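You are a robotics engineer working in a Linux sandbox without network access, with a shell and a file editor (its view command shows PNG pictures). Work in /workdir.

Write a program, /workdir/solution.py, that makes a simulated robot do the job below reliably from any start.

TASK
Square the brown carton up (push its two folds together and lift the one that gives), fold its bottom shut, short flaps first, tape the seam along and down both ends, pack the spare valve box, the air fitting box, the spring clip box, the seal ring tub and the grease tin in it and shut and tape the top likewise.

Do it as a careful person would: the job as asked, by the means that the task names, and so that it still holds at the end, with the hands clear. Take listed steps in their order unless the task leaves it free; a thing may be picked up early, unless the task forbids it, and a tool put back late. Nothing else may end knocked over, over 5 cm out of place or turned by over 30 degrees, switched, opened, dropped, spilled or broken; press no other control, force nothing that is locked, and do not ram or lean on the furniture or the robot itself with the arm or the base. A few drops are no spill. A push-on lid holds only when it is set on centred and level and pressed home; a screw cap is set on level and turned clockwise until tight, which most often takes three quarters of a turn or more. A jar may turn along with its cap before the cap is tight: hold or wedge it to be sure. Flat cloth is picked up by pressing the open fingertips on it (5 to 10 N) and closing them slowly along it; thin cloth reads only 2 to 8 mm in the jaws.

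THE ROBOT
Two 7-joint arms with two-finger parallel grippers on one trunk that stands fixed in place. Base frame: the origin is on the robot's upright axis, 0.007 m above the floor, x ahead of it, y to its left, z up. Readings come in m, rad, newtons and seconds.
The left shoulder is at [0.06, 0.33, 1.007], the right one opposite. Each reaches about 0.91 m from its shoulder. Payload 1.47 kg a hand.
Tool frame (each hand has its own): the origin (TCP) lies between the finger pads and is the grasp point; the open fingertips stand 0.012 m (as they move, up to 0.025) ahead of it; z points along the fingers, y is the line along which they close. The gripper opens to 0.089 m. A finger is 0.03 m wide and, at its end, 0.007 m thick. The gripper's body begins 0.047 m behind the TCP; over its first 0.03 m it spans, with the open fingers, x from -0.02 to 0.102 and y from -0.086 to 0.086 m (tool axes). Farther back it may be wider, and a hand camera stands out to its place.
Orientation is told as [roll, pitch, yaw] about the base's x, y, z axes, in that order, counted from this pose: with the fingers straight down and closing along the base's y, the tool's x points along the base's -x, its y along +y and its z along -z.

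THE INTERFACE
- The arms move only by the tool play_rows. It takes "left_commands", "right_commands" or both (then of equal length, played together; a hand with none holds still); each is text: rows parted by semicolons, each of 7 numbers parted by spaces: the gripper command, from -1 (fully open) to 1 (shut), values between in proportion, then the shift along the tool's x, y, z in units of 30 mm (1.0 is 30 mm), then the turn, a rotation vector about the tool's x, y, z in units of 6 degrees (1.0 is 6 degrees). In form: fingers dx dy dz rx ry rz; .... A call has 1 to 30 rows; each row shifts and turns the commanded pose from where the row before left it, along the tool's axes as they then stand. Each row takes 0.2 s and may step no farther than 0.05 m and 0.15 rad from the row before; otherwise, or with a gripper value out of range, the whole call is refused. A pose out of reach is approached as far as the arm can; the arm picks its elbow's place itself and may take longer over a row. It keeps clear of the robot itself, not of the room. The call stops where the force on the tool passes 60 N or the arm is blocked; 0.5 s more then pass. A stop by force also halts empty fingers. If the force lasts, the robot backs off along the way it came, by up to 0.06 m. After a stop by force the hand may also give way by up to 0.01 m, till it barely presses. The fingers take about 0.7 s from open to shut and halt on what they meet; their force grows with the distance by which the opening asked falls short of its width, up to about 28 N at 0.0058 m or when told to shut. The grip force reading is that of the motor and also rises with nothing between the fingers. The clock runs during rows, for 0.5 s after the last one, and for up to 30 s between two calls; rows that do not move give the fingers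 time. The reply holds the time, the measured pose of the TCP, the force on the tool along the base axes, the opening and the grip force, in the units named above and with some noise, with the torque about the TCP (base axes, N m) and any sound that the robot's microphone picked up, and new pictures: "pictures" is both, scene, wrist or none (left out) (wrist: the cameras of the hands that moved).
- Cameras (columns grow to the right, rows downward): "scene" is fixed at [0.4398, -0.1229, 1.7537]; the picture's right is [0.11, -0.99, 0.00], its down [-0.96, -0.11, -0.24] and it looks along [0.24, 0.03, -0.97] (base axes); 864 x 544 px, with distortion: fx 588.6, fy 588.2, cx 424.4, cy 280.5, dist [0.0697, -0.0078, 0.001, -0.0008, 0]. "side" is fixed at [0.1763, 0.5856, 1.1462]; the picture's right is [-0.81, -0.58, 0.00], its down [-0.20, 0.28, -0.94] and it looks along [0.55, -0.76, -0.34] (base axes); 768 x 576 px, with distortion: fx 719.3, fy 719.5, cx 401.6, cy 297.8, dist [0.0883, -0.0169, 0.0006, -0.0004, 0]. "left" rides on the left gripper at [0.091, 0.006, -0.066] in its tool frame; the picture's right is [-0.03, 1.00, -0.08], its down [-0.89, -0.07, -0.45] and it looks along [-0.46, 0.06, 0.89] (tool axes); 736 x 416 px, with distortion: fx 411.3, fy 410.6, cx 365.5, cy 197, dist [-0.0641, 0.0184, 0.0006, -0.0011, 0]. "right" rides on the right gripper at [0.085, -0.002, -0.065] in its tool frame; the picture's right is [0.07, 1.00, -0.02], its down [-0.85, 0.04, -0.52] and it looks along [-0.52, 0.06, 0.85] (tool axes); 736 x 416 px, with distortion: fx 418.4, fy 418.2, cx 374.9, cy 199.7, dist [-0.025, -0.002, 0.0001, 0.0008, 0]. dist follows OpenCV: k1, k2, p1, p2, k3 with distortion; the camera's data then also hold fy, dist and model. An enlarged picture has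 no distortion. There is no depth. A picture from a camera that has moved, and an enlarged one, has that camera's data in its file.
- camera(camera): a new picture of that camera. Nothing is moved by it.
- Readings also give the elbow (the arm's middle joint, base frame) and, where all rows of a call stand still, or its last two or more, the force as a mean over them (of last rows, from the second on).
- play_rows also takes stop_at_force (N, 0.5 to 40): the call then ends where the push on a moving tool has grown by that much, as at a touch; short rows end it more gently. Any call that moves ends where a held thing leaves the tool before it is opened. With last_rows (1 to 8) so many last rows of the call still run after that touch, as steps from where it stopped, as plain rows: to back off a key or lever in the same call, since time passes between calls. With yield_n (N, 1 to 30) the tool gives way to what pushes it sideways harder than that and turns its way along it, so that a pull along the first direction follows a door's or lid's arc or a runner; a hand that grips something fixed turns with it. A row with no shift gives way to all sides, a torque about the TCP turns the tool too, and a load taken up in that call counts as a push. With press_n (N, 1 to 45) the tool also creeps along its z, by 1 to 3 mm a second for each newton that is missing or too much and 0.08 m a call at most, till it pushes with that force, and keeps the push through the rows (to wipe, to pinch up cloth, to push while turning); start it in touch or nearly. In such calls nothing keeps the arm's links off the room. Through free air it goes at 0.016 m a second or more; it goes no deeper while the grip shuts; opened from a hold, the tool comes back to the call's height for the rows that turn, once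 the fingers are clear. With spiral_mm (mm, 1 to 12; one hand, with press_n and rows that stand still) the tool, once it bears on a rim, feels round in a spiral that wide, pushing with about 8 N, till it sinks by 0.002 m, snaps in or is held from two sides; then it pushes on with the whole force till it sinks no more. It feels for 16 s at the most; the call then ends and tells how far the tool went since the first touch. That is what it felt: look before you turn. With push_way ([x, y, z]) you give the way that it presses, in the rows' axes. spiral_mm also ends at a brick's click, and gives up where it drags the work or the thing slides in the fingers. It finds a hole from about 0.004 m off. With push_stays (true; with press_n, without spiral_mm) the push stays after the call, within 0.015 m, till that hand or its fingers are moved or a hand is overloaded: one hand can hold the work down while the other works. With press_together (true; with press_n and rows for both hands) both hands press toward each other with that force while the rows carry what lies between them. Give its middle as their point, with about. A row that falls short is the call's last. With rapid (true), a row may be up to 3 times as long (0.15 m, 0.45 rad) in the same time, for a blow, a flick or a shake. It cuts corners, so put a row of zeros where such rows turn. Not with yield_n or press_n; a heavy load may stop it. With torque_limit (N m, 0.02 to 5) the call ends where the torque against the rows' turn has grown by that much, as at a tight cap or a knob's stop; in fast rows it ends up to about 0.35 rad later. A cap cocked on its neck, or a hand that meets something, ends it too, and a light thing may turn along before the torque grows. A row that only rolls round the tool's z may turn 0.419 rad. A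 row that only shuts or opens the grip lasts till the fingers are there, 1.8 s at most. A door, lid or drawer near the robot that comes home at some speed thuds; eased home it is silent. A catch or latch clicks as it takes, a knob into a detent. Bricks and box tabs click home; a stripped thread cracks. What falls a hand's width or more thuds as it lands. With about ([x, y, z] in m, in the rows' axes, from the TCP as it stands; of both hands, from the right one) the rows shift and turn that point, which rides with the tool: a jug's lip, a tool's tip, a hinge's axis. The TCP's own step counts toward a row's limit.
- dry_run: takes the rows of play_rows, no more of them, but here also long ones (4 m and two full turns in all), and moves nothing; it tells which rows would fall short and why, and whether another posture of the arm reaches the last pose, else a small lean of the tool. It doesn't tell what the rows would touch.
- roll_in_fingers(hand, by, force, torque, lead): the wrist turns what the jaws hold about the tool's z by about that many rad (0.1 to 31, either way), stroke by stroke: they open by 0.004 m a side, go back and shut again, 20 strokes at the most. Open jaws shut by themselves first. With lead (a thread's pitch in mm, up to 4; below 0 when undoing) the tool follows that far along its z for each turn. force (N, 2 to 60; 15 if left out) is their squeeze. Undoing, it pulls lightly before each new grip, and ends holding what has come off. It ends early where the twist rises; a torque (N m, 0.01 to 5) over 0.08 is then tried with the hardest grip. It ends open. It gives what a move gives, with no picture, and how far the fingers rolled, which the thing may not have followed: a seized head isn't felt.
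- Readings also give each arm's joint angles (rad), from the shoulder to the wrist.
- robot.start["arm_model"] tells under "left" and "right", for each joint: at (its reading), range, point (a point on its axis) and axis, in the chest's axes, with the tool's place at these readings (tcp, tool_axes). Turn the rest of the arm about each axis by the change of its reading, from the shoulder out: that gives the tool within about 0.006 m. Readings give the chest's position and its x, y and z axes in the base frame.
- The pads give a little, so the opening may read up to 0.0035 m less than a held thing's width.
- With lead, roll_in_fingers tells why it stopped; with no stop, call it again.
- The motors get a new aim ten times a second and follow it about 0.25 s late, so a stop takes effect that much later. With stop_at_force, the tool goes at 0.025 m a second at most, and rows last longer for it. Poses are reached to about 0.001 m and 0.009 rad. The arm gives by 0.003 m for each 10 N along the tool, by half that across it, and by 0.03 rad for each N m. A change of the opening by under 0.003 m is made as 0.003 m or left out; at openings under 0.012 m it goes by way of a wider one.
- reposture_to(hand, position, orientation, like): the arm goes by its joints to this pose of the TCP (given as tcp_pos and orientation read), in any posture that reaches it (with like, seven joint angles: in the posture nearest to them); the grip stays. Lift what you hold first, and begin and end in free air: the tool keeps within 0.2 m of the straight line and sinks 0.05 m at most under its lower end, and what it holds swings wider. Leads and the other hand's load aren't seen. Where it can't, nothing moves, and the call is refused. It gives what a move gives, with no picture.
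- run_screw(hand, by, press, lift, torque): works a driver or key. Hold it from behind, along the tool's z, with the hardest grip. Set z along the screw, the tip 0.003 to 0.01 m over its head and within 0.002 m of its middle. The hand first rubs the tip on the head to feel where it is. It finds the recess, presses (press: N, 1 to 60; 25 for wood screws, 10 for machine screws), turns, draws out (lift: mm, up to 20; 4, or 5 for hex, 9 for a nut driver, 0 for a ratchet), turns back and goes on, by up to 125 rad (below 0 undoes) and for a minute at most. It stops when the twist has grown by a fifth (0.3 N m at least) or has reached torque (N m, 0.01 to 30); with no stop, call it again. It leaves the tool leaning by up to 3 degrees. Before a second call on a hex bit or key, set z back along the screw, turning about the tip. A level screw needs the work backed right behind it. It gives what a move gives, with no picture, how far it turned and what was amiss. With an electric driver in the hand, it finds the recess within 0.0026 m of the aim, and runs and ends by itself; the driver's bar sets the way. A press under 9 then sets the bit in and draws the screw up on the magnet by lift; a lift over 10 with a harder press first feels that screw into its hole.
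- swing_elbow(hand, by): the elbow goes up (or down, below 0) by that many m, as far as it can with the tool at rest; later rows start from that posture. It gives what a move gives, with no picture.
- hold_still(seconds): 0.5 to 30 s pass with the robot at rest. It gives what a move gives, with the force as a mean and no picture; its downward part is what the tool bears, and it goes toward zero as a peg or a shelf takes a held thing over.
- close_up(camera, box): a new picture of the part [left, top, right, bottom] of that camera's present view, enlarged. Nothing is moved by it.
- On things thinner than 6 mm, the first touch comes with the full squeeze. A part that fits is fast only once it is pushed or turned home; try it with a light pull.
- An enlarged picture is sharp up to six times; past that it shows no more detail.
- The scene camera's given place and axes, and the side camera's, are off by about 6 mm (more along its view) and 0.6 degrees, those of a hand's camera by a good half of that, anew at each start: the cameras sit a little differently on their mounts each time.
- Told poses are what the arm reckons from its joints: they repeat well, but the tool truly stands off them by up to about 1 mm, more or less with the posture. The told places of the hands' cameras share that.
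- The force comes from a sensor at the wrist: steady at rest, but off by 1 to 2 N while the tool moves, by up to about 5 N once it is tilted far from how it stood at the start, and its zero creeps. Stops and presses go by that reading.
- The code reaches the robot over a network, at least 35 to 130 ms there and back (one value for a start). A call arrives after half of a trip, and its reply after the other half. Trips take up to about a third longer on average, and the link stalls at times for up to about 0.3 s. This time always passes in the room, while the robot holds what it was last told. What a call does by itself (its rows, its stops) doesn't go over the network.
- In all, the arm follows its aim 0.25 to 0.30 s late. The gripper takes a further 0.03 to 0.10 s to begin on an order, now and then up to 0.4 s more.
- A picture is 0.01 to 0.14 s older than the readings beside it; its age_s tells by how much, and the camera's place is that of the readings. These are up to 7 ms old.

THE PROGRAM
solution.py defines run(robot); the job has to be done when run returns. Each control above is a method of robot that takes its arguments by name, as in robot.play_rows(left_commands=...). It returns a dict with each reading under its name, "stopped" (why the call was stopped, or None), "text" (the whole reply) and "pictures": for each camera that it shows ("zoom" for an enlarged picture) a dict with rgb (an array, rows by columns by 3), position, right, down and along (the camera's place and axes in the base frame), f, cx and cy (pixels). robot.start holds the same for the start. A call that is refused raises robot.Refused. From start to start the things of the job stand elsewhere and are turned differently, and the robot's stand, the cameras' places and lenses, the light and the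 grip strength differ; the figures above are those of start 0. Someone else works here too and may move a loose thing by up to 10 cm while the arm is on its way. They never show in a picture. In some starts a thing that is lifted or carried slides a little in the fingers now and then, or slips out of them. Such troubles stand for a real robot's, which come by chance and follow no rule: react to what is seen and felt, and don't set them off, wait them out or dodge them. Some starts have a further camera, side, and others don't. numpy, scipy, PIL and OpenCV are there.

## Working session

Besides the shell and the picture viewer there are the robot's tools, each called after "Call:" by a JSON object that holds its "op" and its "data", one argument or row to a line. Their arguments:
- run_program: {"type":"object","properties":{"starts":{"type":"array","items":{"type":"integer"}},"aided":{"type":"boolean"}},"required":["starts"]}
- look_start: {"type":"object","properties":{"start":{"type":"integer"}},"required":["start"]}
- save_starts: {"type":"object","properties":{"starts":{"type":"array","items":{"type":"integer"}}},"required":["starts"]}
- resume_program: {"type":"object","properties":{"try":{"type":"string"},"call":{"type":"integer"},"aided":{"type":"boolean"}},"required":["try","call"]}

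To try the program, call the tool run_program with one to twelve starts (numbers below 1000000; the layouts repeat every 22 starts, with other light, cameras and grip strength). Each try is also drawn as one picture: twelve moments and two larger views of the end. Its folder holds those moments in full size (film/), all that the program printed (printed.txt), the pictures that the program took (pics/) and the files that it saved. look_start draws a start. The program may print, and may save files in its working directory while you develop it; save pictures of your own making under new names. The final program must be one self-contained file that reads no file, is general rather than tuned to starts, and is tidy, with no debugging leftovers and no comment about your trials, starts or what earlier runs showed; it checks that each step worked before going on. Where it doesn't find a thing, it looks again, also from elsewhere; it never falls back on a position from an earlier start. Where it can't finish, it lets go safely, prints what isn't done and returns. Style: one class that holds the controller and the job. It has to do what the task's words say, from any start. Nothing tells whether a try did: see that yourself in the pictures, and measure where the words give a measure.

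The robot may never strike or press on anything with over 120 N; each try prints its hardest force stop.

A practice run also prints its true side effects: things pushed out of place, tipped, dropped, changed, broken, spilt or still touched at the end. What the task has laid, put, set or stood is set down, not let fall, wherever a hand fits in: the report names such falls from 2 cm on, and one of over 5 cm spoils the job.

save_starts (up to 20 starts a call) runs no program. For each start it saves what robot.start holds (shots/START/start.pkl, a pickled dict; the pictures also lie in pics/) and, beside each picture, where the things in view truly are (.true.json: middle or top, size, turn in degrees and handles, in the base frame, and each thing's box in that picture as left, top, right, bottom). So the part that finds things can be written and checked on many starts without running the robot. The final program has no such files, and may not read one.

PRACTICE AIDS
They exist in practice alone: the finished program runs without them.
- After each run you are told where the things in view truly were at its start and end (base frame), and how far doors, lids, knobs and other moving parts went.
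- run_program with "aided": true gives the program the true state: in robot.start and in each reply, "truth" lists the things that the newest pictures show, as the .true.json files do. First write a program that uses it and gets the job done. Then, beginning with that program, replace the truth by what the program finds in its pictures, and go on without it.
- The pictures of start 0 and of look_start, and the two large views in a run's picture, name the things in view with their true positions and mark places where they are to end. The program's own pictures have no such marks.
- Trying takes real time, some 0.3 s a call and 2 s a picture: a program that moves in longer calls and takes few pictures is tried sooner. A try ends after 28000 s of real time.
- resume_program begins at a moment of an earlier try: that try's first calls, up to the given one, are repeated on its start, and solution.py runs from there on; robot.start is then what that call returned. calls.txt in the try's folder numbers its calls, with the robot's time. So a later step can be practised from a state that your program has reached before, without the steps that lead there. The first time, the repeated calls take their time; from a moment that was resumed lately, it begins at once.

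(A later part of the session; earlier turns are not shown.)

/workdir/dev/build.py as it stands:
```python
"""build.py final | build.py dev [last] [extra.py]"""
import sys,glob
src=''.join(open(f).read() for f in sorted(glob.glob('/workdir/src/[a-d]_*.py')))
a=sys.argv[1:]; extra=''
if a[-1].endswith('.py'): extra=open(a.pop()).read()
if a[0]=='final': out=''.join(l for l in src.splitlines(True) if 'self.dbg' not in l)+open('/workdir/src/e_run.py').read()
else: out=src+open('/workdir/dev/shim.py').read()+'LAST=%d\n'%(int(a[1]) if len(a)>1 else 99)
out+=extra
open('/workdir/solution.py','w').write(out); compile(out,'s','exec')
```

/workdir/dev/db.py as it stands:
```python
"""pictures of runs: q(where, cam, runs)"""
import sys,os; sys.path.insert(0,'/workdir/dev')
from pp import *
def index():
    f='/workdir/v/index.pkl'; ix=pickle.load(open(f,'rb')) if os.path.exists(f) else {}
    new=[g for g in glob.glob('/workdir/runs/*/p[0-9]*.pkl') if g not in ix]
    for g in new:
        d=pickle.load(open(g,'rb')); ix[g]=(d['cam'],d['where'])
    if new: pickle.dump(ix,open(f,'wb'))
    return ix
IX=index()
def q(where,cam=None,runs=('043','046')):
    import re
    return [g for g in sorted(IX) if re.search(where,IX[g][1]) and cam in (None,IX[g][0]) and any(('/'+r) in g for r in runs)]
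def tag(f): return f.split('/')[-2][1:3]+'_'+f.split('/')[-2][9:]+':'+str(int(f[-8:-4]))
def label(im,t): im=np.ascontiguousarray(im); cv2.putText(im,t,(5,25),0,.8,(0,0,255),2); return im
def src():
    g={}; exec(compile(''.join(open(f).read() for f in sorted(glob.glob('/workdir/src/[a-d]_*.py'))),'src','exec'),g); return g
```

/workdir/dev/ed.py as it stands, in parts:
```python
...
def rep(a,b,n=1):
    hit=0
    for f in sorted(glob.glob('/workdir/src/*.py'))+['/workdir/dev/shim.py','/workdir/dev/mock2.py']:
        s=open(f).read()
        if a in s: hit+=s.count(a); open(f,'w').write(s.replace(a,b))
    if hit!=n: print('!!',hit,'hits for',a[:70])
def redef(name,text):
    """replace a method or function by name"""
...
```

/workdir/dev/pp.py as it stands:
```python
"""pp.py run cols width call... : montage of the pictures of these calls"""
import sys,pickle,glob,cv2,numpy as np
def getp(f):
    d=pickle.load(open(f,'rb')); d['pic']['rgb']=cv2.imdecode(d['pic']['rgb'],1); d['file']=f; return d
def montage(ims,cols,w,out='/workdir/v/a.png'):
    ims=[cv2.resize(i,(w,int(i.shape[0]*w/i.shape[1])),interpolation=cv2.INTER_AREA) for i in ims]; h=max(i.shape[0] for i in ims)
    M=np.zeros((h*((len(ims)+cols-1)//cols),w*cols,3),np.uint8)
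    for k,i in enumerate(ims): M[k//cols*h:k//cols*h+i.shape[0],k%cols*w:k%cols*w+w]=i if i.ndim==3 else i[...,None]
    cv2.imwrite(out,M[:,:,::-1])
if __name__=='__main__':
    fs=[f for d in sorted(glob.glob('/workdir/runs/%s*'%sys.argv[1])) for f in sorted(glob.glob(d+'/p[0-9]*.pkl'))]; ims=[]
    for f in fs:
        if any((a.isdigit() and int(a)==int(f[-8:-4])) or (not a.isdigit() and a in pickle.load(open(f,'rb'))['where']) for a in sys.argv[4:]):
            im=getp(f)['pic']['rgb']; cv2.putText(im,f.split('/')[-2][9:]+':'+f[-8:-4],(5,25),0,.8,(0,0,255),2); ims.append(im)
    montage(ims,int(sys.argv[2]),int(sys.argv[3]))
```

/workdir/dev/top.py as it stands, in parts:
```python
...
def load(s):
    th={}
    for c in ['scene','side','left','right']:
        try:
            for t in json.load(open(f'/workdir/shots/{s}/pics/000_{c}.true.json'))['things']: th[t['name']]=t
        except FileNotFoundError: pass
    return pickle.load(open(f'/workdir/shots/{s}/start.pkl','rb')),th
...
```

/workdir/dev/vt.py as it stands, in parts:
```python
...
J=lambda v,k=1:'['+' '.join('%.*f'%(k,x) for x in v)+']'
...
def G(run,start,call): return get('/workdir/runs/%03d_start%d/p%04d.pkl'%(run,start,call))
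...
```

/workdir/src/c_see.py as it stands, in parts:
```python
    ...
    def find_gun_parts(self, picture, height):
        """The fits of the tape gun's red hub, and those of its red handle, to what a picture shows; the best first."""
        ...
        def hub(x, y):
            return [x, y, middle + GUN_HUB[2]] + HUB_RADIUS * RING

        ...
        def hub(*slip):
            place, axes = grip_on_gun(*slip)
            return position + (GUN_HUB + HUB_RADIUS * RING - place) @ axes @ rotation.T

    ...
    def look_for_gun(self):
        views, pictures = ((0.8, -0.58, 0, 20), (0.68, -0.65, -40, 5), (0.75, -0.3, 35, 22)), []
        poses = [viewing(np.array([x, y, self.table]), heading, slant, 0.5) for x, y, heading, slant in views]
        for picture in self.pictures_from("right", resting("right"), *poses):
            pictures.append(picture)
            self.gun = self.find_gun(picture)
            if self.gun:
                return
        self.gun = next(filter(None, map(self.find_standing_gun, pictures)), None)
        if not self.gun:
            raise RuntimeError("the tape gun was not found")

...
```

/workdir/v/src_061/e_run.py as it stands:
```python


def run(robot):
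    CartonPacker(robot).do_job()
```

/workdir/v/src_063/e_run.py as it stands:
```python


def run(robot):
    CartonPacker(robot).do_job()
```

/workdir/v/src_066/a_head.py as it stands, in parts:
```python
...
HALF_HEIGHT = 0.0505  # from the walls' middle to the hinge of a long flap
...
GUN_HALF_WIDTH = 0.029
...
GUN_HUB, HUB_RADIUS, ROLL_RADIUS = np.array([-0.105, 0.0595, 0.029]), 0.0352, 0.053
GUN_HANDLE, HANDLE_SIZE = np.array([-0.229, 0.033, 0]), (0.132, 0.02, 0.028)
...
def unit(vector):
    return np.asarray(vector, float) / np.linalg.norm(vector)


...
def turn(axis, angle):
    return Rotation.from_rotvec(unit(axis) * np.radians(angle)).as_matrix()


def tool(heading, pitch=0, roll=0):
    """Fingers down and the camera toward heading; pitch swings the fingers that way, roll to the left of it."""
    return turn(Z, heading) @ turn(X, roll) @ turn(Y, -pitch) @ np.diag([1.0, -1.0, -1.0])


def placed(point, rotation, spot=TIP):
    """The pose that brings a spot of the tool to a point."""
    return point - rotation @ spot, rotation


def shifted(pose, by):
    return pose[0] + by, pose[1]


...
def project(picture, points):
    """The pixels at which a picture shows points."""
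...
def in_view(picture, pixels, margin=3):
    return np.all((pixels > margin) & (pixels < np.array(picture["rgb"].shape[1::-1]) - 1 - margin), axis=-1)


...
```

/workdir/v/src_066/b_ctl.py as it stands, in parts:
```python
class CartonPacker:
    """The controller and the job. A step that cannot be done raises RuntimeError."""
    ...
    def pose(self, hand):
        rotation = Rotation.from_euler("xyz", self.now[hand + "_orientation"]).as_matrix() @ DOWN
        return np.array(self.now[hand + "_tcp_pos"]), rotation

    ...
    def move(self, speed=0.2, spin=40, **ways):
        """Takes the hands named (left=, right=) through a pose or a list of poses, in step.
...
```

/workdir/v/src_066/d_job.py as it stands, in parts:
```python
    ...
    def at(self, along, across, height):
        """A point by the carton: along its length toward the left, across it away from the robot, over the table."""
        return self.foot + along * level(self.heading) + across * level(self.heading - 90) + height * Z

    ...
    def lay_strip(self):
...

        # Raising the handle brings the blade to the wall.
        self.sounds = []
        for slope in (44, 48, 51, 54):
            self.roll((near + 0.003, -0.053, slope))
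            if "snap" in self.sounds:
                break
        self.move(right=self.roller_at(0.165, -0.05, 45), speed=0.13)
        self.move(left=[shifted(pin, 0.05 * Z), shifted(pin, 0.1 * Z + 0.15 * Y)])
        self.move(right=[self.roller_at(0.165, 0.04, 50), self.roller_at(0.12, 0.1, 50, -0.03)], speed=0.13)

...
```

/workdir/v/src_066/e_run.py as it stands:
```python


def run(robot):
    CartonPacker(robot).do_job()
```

```bash
cd /workdir && python3 dev/build.py final && awk 'length>120{print FILENAME": "FNR": "length}' src/*.py | wc -l; python3 -m pyflakes solution.py 2>&1 | head; cat dev/ed.py; cat dev/sum.sh; cat dev/shim.py
```

```text
21
python3.13: No module named pyflakes
import glob
def rep(a,b,n=1):
    hit=0
    for f in sorted(glob.glob('/workdir/src/*.py'))+['/workdir/dev/shim.py','/workdir/dev/mock2.py']:
        s=open(f).read()
        if a in s: hit+=s.count(a); open(f,'w').write(s.replace(a,b))
    if hit!=n: print('!!',hit,'hits for',a[:70])
def redef(name,text):
    """replace a method or function by name"""
    import re
    for f in sorted(glob.glob('/workdir/src/*.py')):
        s=open(f).read(); m=re.search(r'^( *)def %s\('%name,s,re.M)
        if m and len(m.group(1))<=4:
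            e=re.compile(r'\n\n+(?= {0,%d}\S)'%len(m.group(1))).search(s,m.end())
            end=e.start() if e else len(s.rstrip('\n'))
            new=s[:m.start()]+text.strip('\n')+s[end:] if text.strip() else s[:m.start()].rstrip('\n')+s[end:]
            open(f,'w').write(new); return
    print('!! no def',name)
#!/bin/bash
# sum.sh run : one line per start
cd /workdir; date +%d-%H:%M; for d in $(ls -d runs/$1* | sort -V); do echo "== ${d#*start} $(grep STEP $d/log.txt | tail -1 | cut -d' ' -f2) $(grep ^END $d/log.txt)"; grep "^Stopped\|^The \|^!" $d/log.txt | sed 's/Not done.*//' | cut -c1-170; done


import sys, pickle, traceback
np.set_printoptions(precision=4,suppress=True,linewidth=200)
J=lambda v,k=1:'['+' '.join('%.*f'%(k,x) for x in v)+']'
class Spy:
    def __init__(s,robot): s.r=robot; s.start=robot.start; s.Refused=robot.Refused; s.n=0; s.seen={}; s.last=robot.start
    def __getattr__(s,control):
        def go(**k):
            P=s.P
            try: r=getattr(s.r,control)(**k); s.n+=1
            except s.Refused as e: s.n+=1; print(s.n,'REFUSED',str(e)[:250],k.get('like'),file=TRACE); raise
            f=sys._getframe(2); names=[]
            while f and f.f_code.co_name not in('persist','do_job','w'):
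                if f.f_code.co_name not in ('move','move_pairs','shift','reposture','picture','<lambda>','pictures_from','<genexpr>','overlook_carton'): names.append('%s:%d'%(f.f_code.co_name,f.f_lineno))
                f=f.f_back
            where='<'.join(names[:3])
            for t in r.get('truth',[]): s.seen[t['name']]=t
            if 'left_tcp_pos' in r: s.last=r
            L=s.last; A=np.array
            hands=[h for h in HANDS if h+'_commands' in k or k.get('hand')==h or (control!='camera' and np.linalg.norm(L[h+'_wrist_force'])>6)]
            notes=' | '.join(l for l in r['text'].split('\n') if l and not l.startswith(('left_','right_','chest','clock')) and 'joints allow' not in l and 'as was asked' not in l)+' TOUCH'*('as was asked' in r['text'])
            print(s.n,'%.0f'%L['clock'],where,*['%s p%s F%s o%.1f/%.0f q%s'%(h[0],J(A(L[h+'_tcp_pos'])*1e3,0),J(L[h+'_wrist_force']),L[h+'_opening']*1e3,L[h+'_finger_force'],J(L[h+'_joint angles'])) for h in hands],notes[:140] if control!='camera' else k['camera'],file=TRACE)
            if control=='camera':
                p=dict(r['pictures'][k['camera']]); p['rgb']=cv2.imencode('.png',p['rgb'])[1]
                pickle.dump(dict(pic=p,cam=k['camera'],where=where,truth=r.get('truth'),state={k:v for k,v in P.__dict__.items() if k not in ('robot','now','dbg','dbg0')},pose={h:P.pose(h) for h in HANDS}),open('p%04d.pkl'%s.n,'wb'))
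            return r
        return go
class Dev(CartonPacker):
    def T(s,n): return next((t for t in s.now.get('truth',[]) if t['name']==n),None)
    def log(s,*a): print(' ',s.robot.n,*a)
    def state(s): return {t['name'].replace('brown carton ','').replace(' flap','').replace(' bottom','B').replace(' top','T'):t['now'] for t in s.now.get('truth',[]) if abs(t.get('now',0))>1}
    def persist(s,step,tries):
        s.k=getattr(s,'k',-1)+1
        if s.k>LAST: return
        print('STEP',s.k,step.__name__,'call',s.robot.n,'t %.0f'%s.now['clock'])
        def w():
            try: return step()
            except Exception as e:
                print('!',s.robot.n,str(e)[:90] if isinstance(e,RuntimeError) else repr(e),'<'.join(['%s:%d'%(f.name,f.lineno) for f in traceback.extract_tb(e.__traceback__) if f.name not in('move','call','w','move_pairs','shift','reposture')][::-1][:3]))
                for c in ('scene','side'):
                    try: s.robot.camera(camera=c)
                    except Exception: pass
                raise
        super().persist(w,tries)
        if s.k==0: s.log('table %.4f'%s.table,s.spot,[(round(heading_of(n)),round(float(d),3)) for n,d in s.edges])
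        if s.k==len(s.steps())-1: print('END',s.robot.n,'t %.0f'%s.now['clock'])
    def find_item(s,p,n):
        r=super().find_item(p,n); t=s.T(n)
        if not r: s.log('no',n)
        elif t and np.linalg.norm(r['foot'][:2]-t['centre'][:2])>.005: s.log('item err',n,J((r['foot'][:2]-t['centre'][:2])*1e3))
        return r
    def find_sleeve(s,*p):
        a=super().find_sleeve(*p); s.log('sleeve',a and '%.1f'%a,J(s.foot[:2]*1e3,0),'%.1f share %.2f'%(s.heading,s.dbg[0]),s.state()); return a
    def find_carton(s,p,shut):
        f,h=s.foot,s.heading; a=super().find_carton(p,shut); t=s.T('brown carton inside')
        s.log('carton',a and '%.1f'%a,'moved',J((s.foot-f)[:2]*1e3),'%.1f share %.2f'%(s.heading-h,s.dbg[0]),*(['err',J((s.foot[:2]-t['top'][:2])*1e3),'%.1f'%(wrap(2*(s.heading-t['yaw']))/2)] if t else [])); return a
    def shows_tape(s,*a):
        r=super().shows_tape(*a); s.log('tape',r,J(s.dbg,2)); return r
    def find_gun_in_hand(s,p):
        r=super().find_gun_in_hand(p); s.log('inhand',r is not None and J(r*[1e3,1e3,1e3,1])); return r
    def find_gun(s,p):
        r=super().find_gun(p); s.log('gun',r and (J((r[0]+r[1]@GUN_MIDDLE)[:2]*1e3,0),round(heading_of(r[1][:,0])),round(r[1][2,2]))); return r
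def run(robot):
    global TRACE
    sys.stdout=open('log.txt','w',buffering=1); TRACE=open('trace.txt','w',buffering=1)
    spy=Spy(robot); spy.P=Dev(spy); spy.P.do_job()
```

```bash
cd /workdir && grep -n "gun" runs/066_start179/log.txt | sed -n 1,40p; python3 dev/pp.py 066_start179 2 700 449 451 471 465
```

```text
3:  44 gun ('[726 -619]', 18, 1)
9:  132 gun ('[726 -620]', 18, 1)
17:  212 gun ('[726 -619]', 18, 1)
18:  214 gun ('[725 -621]', 18, 1)
35:  431 gun ('[736 -617]', 18, 1)
36:  433 gun ('[735 -618]', 18, 1)
40:  449 gun ('[928 -100]', 54, -1)
43:  457 gun ('[926 -99]', 51, -1)
46:  465 gun None
47:  467 gun None
48:  469 gun None
49:  471 gun ('[918 -134]', -109, -1)
51:  485 gun ('[860 -226]', -110, -1)
53:  498 gun ('[809 -315]', -105, -1)
55:  513 gun ('[753 -400]', -103, -1)
57:  528 gun ('[703 -488]', -100, -1)
59:  541 gun ('[588 -579]', -57, -1)
61:  554 gun ('[587 -575]', -10, -1)
63:  567 gun ('[595 -544]', -9, 1)
64:  569 gun ('[591 -543]', -9, 1)
71:STEP 9 tidy_gun call 632 t 1134
72:  633 gun ('[727 -620]', 18, 1)
```

View /workdir/v/a.png

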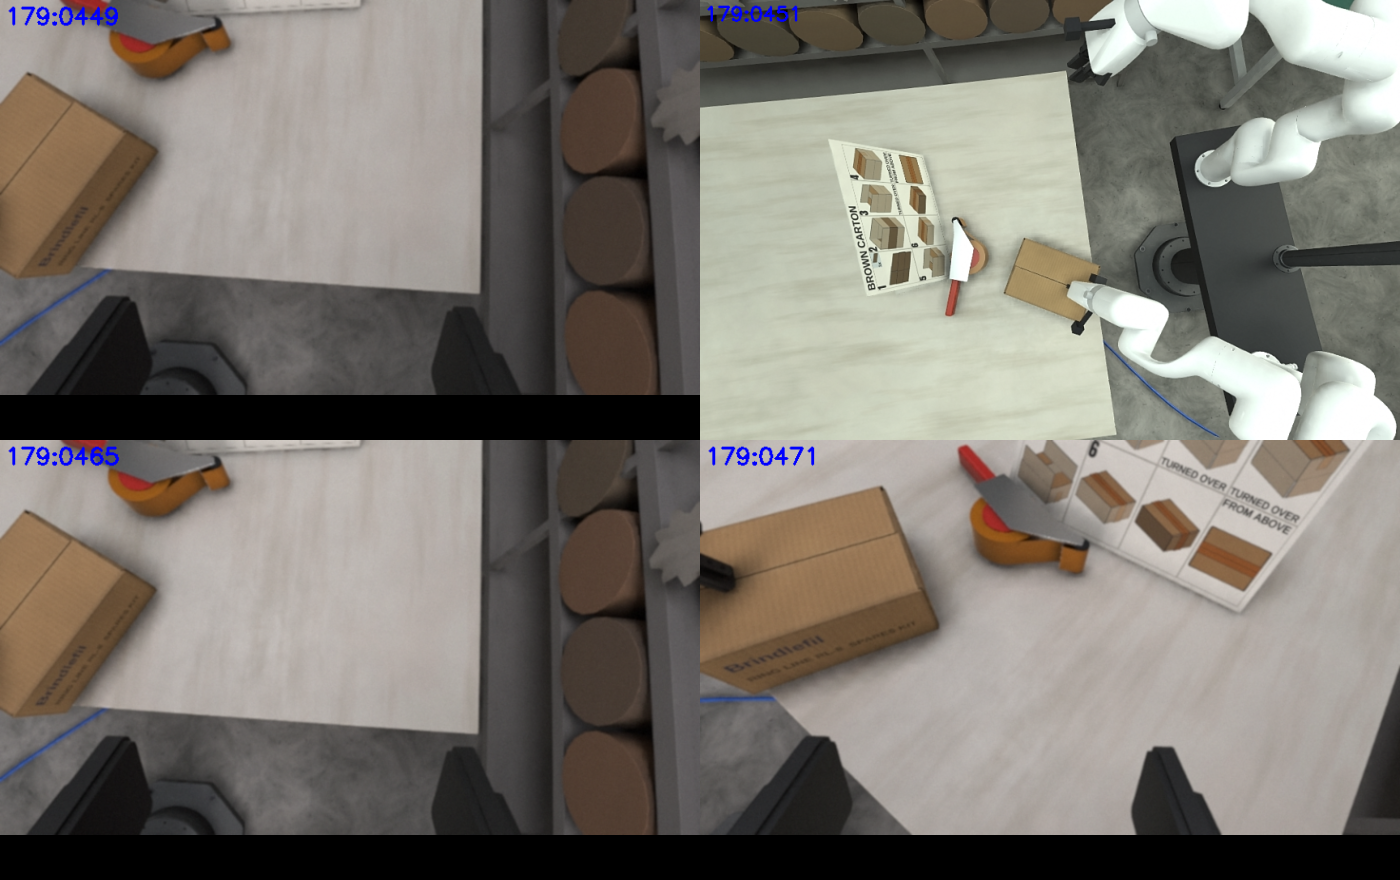

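```bash
cd /workdir && cat dev/vt.py; python3 dev/build.py dev; cat > dev/t40.py <<'E'
import sys; sys.path.insert(0,'/workdir/dev')
from vt import *
import glob,pickle,os
from multiprocessing import Pool
def info(a):
    run,start,call=a
    d=G(run,start,call); s,p=d['s'],d['pic']
    middle = s.table + GUN_HALF_WIDTH
    for (centre, share), ((x, y, heading), hs) in itertools.product(*s.find_gun_parts(p, GUN_HALF_WIDTH)):
        for twist, (flip, least_share) in itertools.product((0, 180), ((0, 0.4), (180, 0.22))):
            axes = turn(Z, heading + twist) @ turn(X, flip)
            origin = np.append(centre - (axes @ GUN_HUB)[:2], middle)
            misfit = ([x, y, middle] - origin) @ axes - GUN_HANDLE
            if share > least_share and abs(misfit[0]) < 0.07 and abs(misfit[1]) < 0.015:
                return a,d['where'][:14],round(share,2),round(hs,2),flip,np.round(misfit[:2]*1e3),bool(in_view(p,project(p,origin+axes@GUN_HANDLE)))
    return a,d['where'][:14],None
jobs=[]
for run in ('060','062','063','066'):
  for dd in glob.glob('/workdir/runs/%s_*'%run):
    for l in open(dd+'/trace.txt'):
        w=l.split()
        if len(w)>3 and w[2].startswith(('look_for_gun','look_closely_at_gun')) and w[3] in('right','scene'): jobs.append((run,int(dd.split('start')[1]),int(w[0])))
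R=Pool(os.cpu_count()).map(info,jobs)
pickle.dump(R,open('/tmp/t40.pkl','wb'))
print(len(R),sum(r[2] is None for r in R))
for w in ('look_for','look_clo'):
    for r in sorted((r for r in R if r[2] and r[1].startswith(w)),key=lambda r:r[3])[:14]: print(r)
print([r for r in R if r[2] and r[4]])
E
time python3 dev/t40.py 2>&1 | sed 's/np.float64//g; s/array//g' | cut -c1-5000
```

```text
"""offline harness for the vision"""
import sys,json,time; sys.path.insert(0,'/workdir/dev')
from db import *
G_=src(); globals().update({k:v for k,v in G_.items() if not k.startswith('__')})
np.set_printoptions(precision=2,suppress=True,linewidth=220)
J=lambda v,k=1:'['+' '.join('%.*f'%(k,x) for x in v)+']'
def white(p):
    P=np.array([(x,y,.76) for x in np.arange(.55,.85,.01) for y in np.arange(-.65,.3,.01)]); uv=project(p,P).round().astype(int)
    ok=(uv>=0).all(1)&(uv<p['rgb'].shape[1::-1]).all(1); c=p['rgb'][uv[ok,1],uv[ok,0]]; m=c.min(1)
    return np.median(c[m>=.85*np.percentile(m,85)],0)
WH={};TAB={}
def get(f):
    d=getp(f); r=f.split('/')[-2]+'/'; k=(r,d['cam'])
    if k not in WH: WH[k]=white(getp(q('',d['cam'],[r])[0])['pic'])
    d['pic']['balanced']=cv2.GaussianBlur((d['pic']['rgb']/WH[k]).astype(np.float32),(0,0),.8)
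    d['T']={t['name']:t for t in d['truth'] or []}
    if r not in TAB: TAB[r]=pickle.load(open('/workdir/runs/'+r+'s01.pkl','rb'))[1]
    s=CartonPacker.__new__(CartonPacker); s.__dict__.update(d['state']); s.table=TAB[r]['table']; s.edges=TAB[r]['edges']; s.spot=TAB[r]['spot']; d['s']=s
    return d
def draw(p,P,c=(0,255,255),im=None):
    im=p['rgb'].copy() if im is None else im
    u=project(p,P); h=u[cv2.convexHull(u.astype(np.float32),returnPoints=False)[:,0]]
    cv2.polylines(im,[(h*16).astype(np.int32)],True,c,1,cv2.LINE_AA,4); return im
def dots(im,u,c=(255,0,255)):
    u=np.round(u).astype(int); ok=(u>=0).all(1)&(u<im.shape[1::-1]).all(1); im[u[ok,1],u[ok,0]]=c; return im
MOUNTS=pickle.load(open('/workdir/v/mounts.pkl','rb'))
_get=get
def get(f):
    d=_get(f); r=f.split('/')[-2]; m=TAB[r+'/'].get('mounts',{}).get(d['cam'],np.zeros(6))
    if not m.any(): m=MOUNTS.get((r[9:],d['cam']),m)
    d['cal']=m.any(); d['pic']=remounted(d['pic'],m); return d
_get2=get
def get(f):
    if int(f.split('/')[-2][:3])<48: return _get2(f)
    d=getp(f); s=CartonPacker.__new__(CartonPacker); s.__dict__.update(d['state']); d['s']=s; c=d['cam']
    d['pic']['balanced']=cv2.GaussianBlur((d['pic']['rgb']/(s.whites[c] if c in s.whites else white(d['pic']))).astype(np.float32),(0,0),.8)
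    d['pic']=remounted(d['pic'],s.mounts.get(c,np.zeros(6))); d['T']={t['name']:t for t in d['truth'] or []}; d['cal']=True; return d
def G(run,start,call): return get('/workdir/runs/%03d_start%d/p%04d.pkl'%(run,start,call))
def get(f):
    d=getp(f); s=CartonPacker.__new__(CartonPacker); s.__dict__.update(d['state']); d['s']=s; c=d['cam']; k=(f[:-9],c)
    if k not in WH: WH[k]=table_colour(getp(next(g for g in sorted(glob.glob(f[:-9]+'p0*.pkl')) if pickle.load(open(g,'rb'))['cam']==c))['pic'],.76)
    d['pic']=remounted(balanced(d['pic'],WH[k]),s.mounts.get(c,np.zeros(6))); d['T']={t['name']:t for t in d['truth'] or []}; d['cal']=True; return d
multiprocessing.pool.RemoteTraceback: 
"""
Traceback (most recent call last):
  File "/workdir/dev/t40.py", line 7, in info
    d=G(run,start,call); s,p=d['s'],d['pic']
  File "/workdir/dev/vt.py", line 38, in G
    def G(run,start,call): return get('/workdir/runs/%03d_start%d/p%04d.pkl'%(run,start,call))
                                      ~~~~~~~~~~~~~~~~~~~~~~~~~~~~~~~~~~~~~~^~~~~~~~~~~~~~~~~
TypeError: %d format: a real number is required, not str
"""

The above exception was the direct cause of the following exception:

Traceback (most recent call last):
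  File "/workdir/dev/t40.py", line 23, in <module>
    R=Pool(os.cpu_count()).map(info,jobs)
TypeError: %d format: a real number is required, not str
real	0m1.003s
user	0m0.833s
sys	0m0.204s
```

```bash
cd /workdir && sed -i 's/jobs.append((run,/jobs.append((int(run),/' dev/t40.py; time python3 dev/t40.py 2>&1 | sed 's/np.float64//g; s/array//g' | cut -c1-5000
```

```text
458 10
((66, 179, 449), 'look_for_gun:9', (0.27), (0.21), 180, ([18., 11.]), True)
((66, 179, 457), 'look_for_gun:9', (0.26), (0.21), 180, ([17., 14.]), True)
((66, 189, 561), 'look_for_gun:9', (0.32), (0.27), 180, ([11.,  8.]), True)
((66, 179, 471), 'look_for_gun:9', (0.34), (0.51), 180, ([18.,  8.]), True)
((66, 187, 481), 'look_for_gun:9', (0.34), (0.51), 180, ([-4., -0.]), True)
((66, 189, 575), 'look_for_gun:9', (0.34), (0.52), 180, ([9., 4.]), True)
((66, 179, 485), 'look_for_gun:9', (0.35), (0.63), 180, ([3., 4.]), True)
((66, 189, 256), 'look_for_gun:9', (0.33), (0.64), 180, ([ 9., -1.]), True)
((66, 189, 590), 'look_for_gun:9', (0.37), (0.64), 180, ([6., 1.]), True)
((66, 179, 498), 'look_for_gun:9', (0.32), (0.64), 180, ([11.,  6.]), True)
((63, 170, 329), 'look_for_gun:8', (0.37), (0.65), 180, ([9., 3.]), True)
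((66, 189, 269), 'look_for_gun:9', (0.33), (0.65), 180, ([ 6., -2.]), True)
((66, 189, 616), 'look_for_gun:9', (0.3), (0.66), 180, ([ 4., -1.]), True)
((60, 162, 242), 'look_for_gun:8', (0.67), (0.67), 0, ([ 6., -4.]), True)
((66, 193, 427), 'look_closely_a', (0.99), (0.28), 0, ([42., -0.]), False)
((66, 193, 198), 'look_closely_a', (0.98), (0.29), 0, ([41., -0.]), False)
((62, 166, 191), 'look_closely_a', (0.98), (0.3), 0, ([43., -1.]), False)
((62, 166, 454), 'look_closely_a', (0.98), (0.3), 0, ([42., -1.]), False)
((62, 171, 184), 'look_closely_a', (0.94), (0.31), 0, ([40.,  0.]), False)
((62, 172, 215), 'look_closely_a', (0.98), (0.31), 0, ([42., -0.]), False)
((62, 172, 430), 'look_closely_a', (0.97), (0.31), 0, ([41., -0.]), False)
((62, 172, 455), 'look_closely_a', (0.97), (0.31), 0, ([42., -0.]), False)
((60, 155, 199), 'look_closely_a', (0.97), (0.32), 0, ([41., -1.]), False)
((60, 155, 426), 'look_closely_a', (0.9), (0.32), 0, ([43., -0.]), False)
((62, 169, 178), 'look_closely_a', (0.9), (0.32), 0, ([43.,  0.]), False)
((62, 171, 424), 'look_closely_a', (0.95), (0.32), 0, ([39.,  0.]), False)
((62, 169, 422), 'look_closely_a', (0.91), (0.33), 0, ([43.,  0.]), False)
((66, 191, 176), 'look_closely_a', (0.97), (0.33), 0, ([44.,  0.]), False)
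[((63, 170, 329), 'look_for_gun:8', (0.37), (0.65), 180, ([9., 3.]), True), ((63, 170, 344), 'look_for_gun:8', (0.38), (0.7), 180, ([8., 1.]), True), ((63, 170, 357), 'look_for_gun:8', (0.36), (0.78), 180, ([-16.,   3.]), True), ((63, 170, 370), 'look_for_gun:8', (0.35), (0.7), 180, ([5., 2.]), True), ((63, 178, 432), 'look_for_gun:8', (0.35), (0.74), 180, ([7., 2.]), True), ((63, 178, 445), 'look_for_gun:8', (0.32), (0.69), 180, ([9., 3.]), True), ((63, 178, 458), 'look_for_gun:8', (0.33), (0.69), 180, ([7., 2.]), True), ((66, 189, 229), 'look_for_gun:9', (0.33), (0.72), 180, ([4., 3.]), True), ((66, 189, 243), 'look_for_gun:9', (0.32), (0.69), 180, ([7., 0.]), True), ((66, 189, 256), 'look_for_gun:9', (0.33), (0.64), 180, ([ 9., -1.]), True), ((66, 189, 269), 'look_for_gun:9', (0.33), (0.65), 180, ([ 6., -2.]), True), ((66, 189, 561), 'look_for_gun:9', (0.32), (0.27), 180, ([11.,  8.]), True), ((66, 189, 575), 'look_for_gun:9', (0.34), (0.52), 180, ([9., 4.]), True), ((66, 189, 590), 'look_for_gun:9', (0.37), (0.64), 180, ([6., 1.]), True), ((66, 189, 603), 'look_for_gun:9', (0.34), (0.81), 180, ([-17.,   1.]), True), ((66, 189, 616), 'look_for_gun:9', (0.3), (0.66), 180, ([ 4., -1.]), True), ((66, 179, 449), 'look_for_gun:9', (0.27), (0.21), 180, ([18., 11.]), True), ((66, 179, 457), 'look_for_gun:9', (0.26), (0.21), 180, ([17., 14.]), True), ((66, 179, 471), 'look_for_gun:9', (0.34), (0.51), 180, ([18.,  8.]), True), ((66, 179, 485), 'look_for_gun:9', (0.35), (0.63), 180, ([3., 4.]), True), ((66, 179, 498), 'look_for_gun:9', (0.32), (0.64), 180, ([11.,  6.]), True), ((66, 179, 513), 'look_for_gun:9', (0.35), (0.68), 180, ([12.,  3.]), True), ((66, 179, 528), 'look_for_gun:9', (0.35), (0.72), 180, ([9., 2.]), True), ((66, 179, 541), 'look_for_gun:9', (0.31), (0.77), 180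, ([-15.,   3.]), True), ((66, 179, 554), 'look_for_gun:9', (0.32), (0.67), 180, ([-6.,  4.]), True), ((66, 187, 468), 'look_for_gun:9', (0.33), (0.67), 180, ([-15.,   5.]), True), ((66, 187, 481), 'look_for_gun:9', (0.34), (0.51), 180, ([-4., -0.]), True)]
real	1m43.018s
user	3m20.512s
sys	0m1.638s
```

```bash
cd /workdir && cat > /tmp/e1.py <<'E'
import sys; sys.path.insert(0,'/workdir/dev')
from ed import *
redef('find_gun','''
    def find_gun(self, picture, handle_seen=0):
        """The pose of the tape gun if it lies on either side and at least that share of its handle is seen, or None."""
        middle, (hubs, handles) = self.table + GUN_HALF_WIDTH, self.find_gun_parts(picture, GUN_HALF_WIDTH)
        handles = [numbers for numbers, share in handles if share >= handle_seen]
        for (centre, share), (x, y, heading) in itertools.product(hubs, handles):
            # While the gun lies hub down, its side plate hides most of the hub.
            for twist, (flip, least_share) in itertools.product((0, 180), ((0, 0.4), (180, 0.22))):
                axes = turn(Z, heading + twist) @ turn(X, flip)
                origin = np.append(centre - (axes @ GUN_HUB)[:2], middle)
                misfit = np.abs(([x, y, middle] - origin) @ axes - GUN_HANDLE)
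                if share > least_share and misfit[0] < 0.07 and misfit[1] < 0.015:
                    return origin, axes
        return None
''')
rep('''            self.gun = self.find_gun(picture)
            if self.gun:
                return
        self.gun = next(filter(None, map(self.find_standing_gun, pictures)), None)
''','''            self.gun = self.find_gun(picture, handle_seen=0.4)
            if self.gun:
                return
        guesses = (find(picture) for find in (self.find_gun, self.find_standing_gun) for picture in pictures)
        self.gun = next(filter(None, guesses), None)
''')
rep('''self.move(left=[shifted(pin, 0.05 * Z), shifted(pin, 0.1 * Z + 0.15 * Y)])''','''self.move(left=[shifted(pin, 0.025 * Z), shifted(pin, 0.09 * Z + 0.16 * Y)])''')
E
python3 /tmp/e1.py; awk 'length>120{print FILENAME":"FNR": "$0}' src/*.py
```

```text
src/a_head.py:155:     """An upright box or cylinder: the middle of its foot, the heading of its length, and its length, width and height."""
src/c_see.py:5:         """Finds the table's front and left edge: straight lines at its height, across which all pictures show a step."""
src/c_see.py:17:         scores = np.array([steps(twist, distances, np.arange(-0.06, 0.3, 0.004) - 0.5 * sin(twist)) for twist in twists])
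src/c_see.py:24:         self.edges = [(level(twist), front), (level(twist - 90), distances[np.argmax(scores > 0.4 * scores.max())] - 0.004)]
src/c_see.py:67:         """A grid at a height over the table, where on it a picture is white, and what gives the brightness all round."""
src/c_see.py:158:             return [(*self.foot[:2], self.heading, 0, 0)] + [(x, y, self.heading + twist, 0, 0) for twist in (-40, 0, 40)]
src/c_see.py:228:             points = np.array([[self.at(along, across + by, top - down) for by in fine] for across in (-0.036, -0.012, 0.012, 0.036)])
src/c_see.py:256:         views = ((45, 25, 0.5), (60, 0, 0.42), (0, -20, 0.36), (0, 0, 0.3), (0, 28, 0.34), (-60, 0, 0.42), (-45, 25, 0.5))
src/d_job.py:40:         points = np.array([(x, y, self.table) for x in np.arange(0.46, 0.9, 0.015) for y in np.arange(-0.1, 0.5, 0.015)])
src/d_job.py:93:         """A place out of the way for an item, or None; if choosy, one where it is ready to pack and hinders no other."""
src/d_job.py:152:             lane = block((foot + point) / 2, heading_of(point - foot), (np.linalg.norm(point - foot) + 0.14, 0.14, 0.005))
src/d_job.py:153:             gaps = {other: distance_to(lane, outline_of(self.items[other])).min() for other in self.items if other != name}
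src/d_job.py:195:             return [touching(np.array([x - back, y + side * gap, self.table + 0.027 + lift]), side * Y, tool(-28 * side, 58))
src/d_job.py:206:             self.move_pairs([hands(x, 0.02), hands(x, -0.005), hands(x, -0.005, 0.06), hands(x, 0.025, 0.06)], speed=0.04)
src/d_job.py:327:         """Slides the flat carton to the spot; if it has the folds by their middle, it pushes them and lifts the right one."""
src/d_job.py:348:                 self.move_pairs([self.at_folds(angle, -4) for angle in (85, 70, 55, 40)] + [self.at_folds(25, -25)], speed=0.1)
src/d_job.py:691:         for distance, twist in sorted(choices, key=lambda choice: np.hypot((choice[0] / 0.04) ** 2, (choice[1] / 25) ** 2)):
src/d_job.py:826:         return placed(self.at(0, -HALF_WIDTH - BOARD - 0.001, 0.08), tool(self.heading - 90, 60), np.array([0.0145, 0, 0.012]))
src/d_job.py:850:         self.move(left=(self.aim["left"][0] * [0.9, 1, 0] + gate[0][2] * Z, tool(heading_of(self.aim["left"][1][:, 0]), 18)))
src/d_job.py:856:             if not self.holding["left"] and distance_to(self.standing_carton(), self.pose("left")[0] * [1, 1, 0]) < -0.02:
src/d_job.py:914:         ways = [shifted(self.aim[hand], rise * Z) for rise in np.arange(0, self.table + 0.34 - self.aim[hand][0][2], 0.02)]
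```

```bash
cd /workdir && cat > dev/t41.py <<'E'
import sys; sys.path.insert(0,'/workdir/dev')
from vt import *
import glob
for dd in sorted(glob.glob('/workdir/runs/06[0236]_*')):
    for l in open(dd+'/trace.txt'):
        w=l.split()
        if len(w)>3 and w[2].startswith('measure_gun_in_hand'):
            d=pickle.load(open(dd+'/p%04d.pkl'%int(w[0]),'rb')); s=CartonPacker.__new__(CartonPacker); s.__dict__.update(d['state'])
            def ov(pose):
                along = pose[1][:, 2]
                wrist = pose[0] - 0.247 * along - s.arms['left']["points"][0]
                return np.linalg.norm(wrist - 0.076 * unit(wrist - along * (wrist @ along))) - 0.632
            pin = placed(s.at(0, 0.025, s.middle + HALF_HEIGHT), tool(90, -30))
            o=[ov(shifted(pin,v)) for v in (0.05*Z+.16*Y,.025*Z,.05*Z,.09*Z+.16*Y)]
            if max(o)>-0.01: print(dd[-12:],int(dd.split('start')[1])%22,J(s.spot,3),J(s.foot,3),J(np.array(o)*1e3))
            break
E
python3 dev/t41.py
```

```text
060_start155 1 [0.661 -0.050 0.769] [0.683 -0.063 0.769] [-23.6 2.3 10.3 -7.9]
060_start159 5 [0.690 -0.050 0.755] [0.691 -0.051 0.755] [-22.3 1.4 8.9 -7.4]
062_start171 17 [0.665 -0.050 0.753] [0.673 -0.055 0.753] [-39.7 -14.5 -6.9 -24.6]
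066_start181 5 [0.692 -0.050 0.753] [0.704 -0.060 0.753] [-9.3 16.3 23.6 5.2]
```

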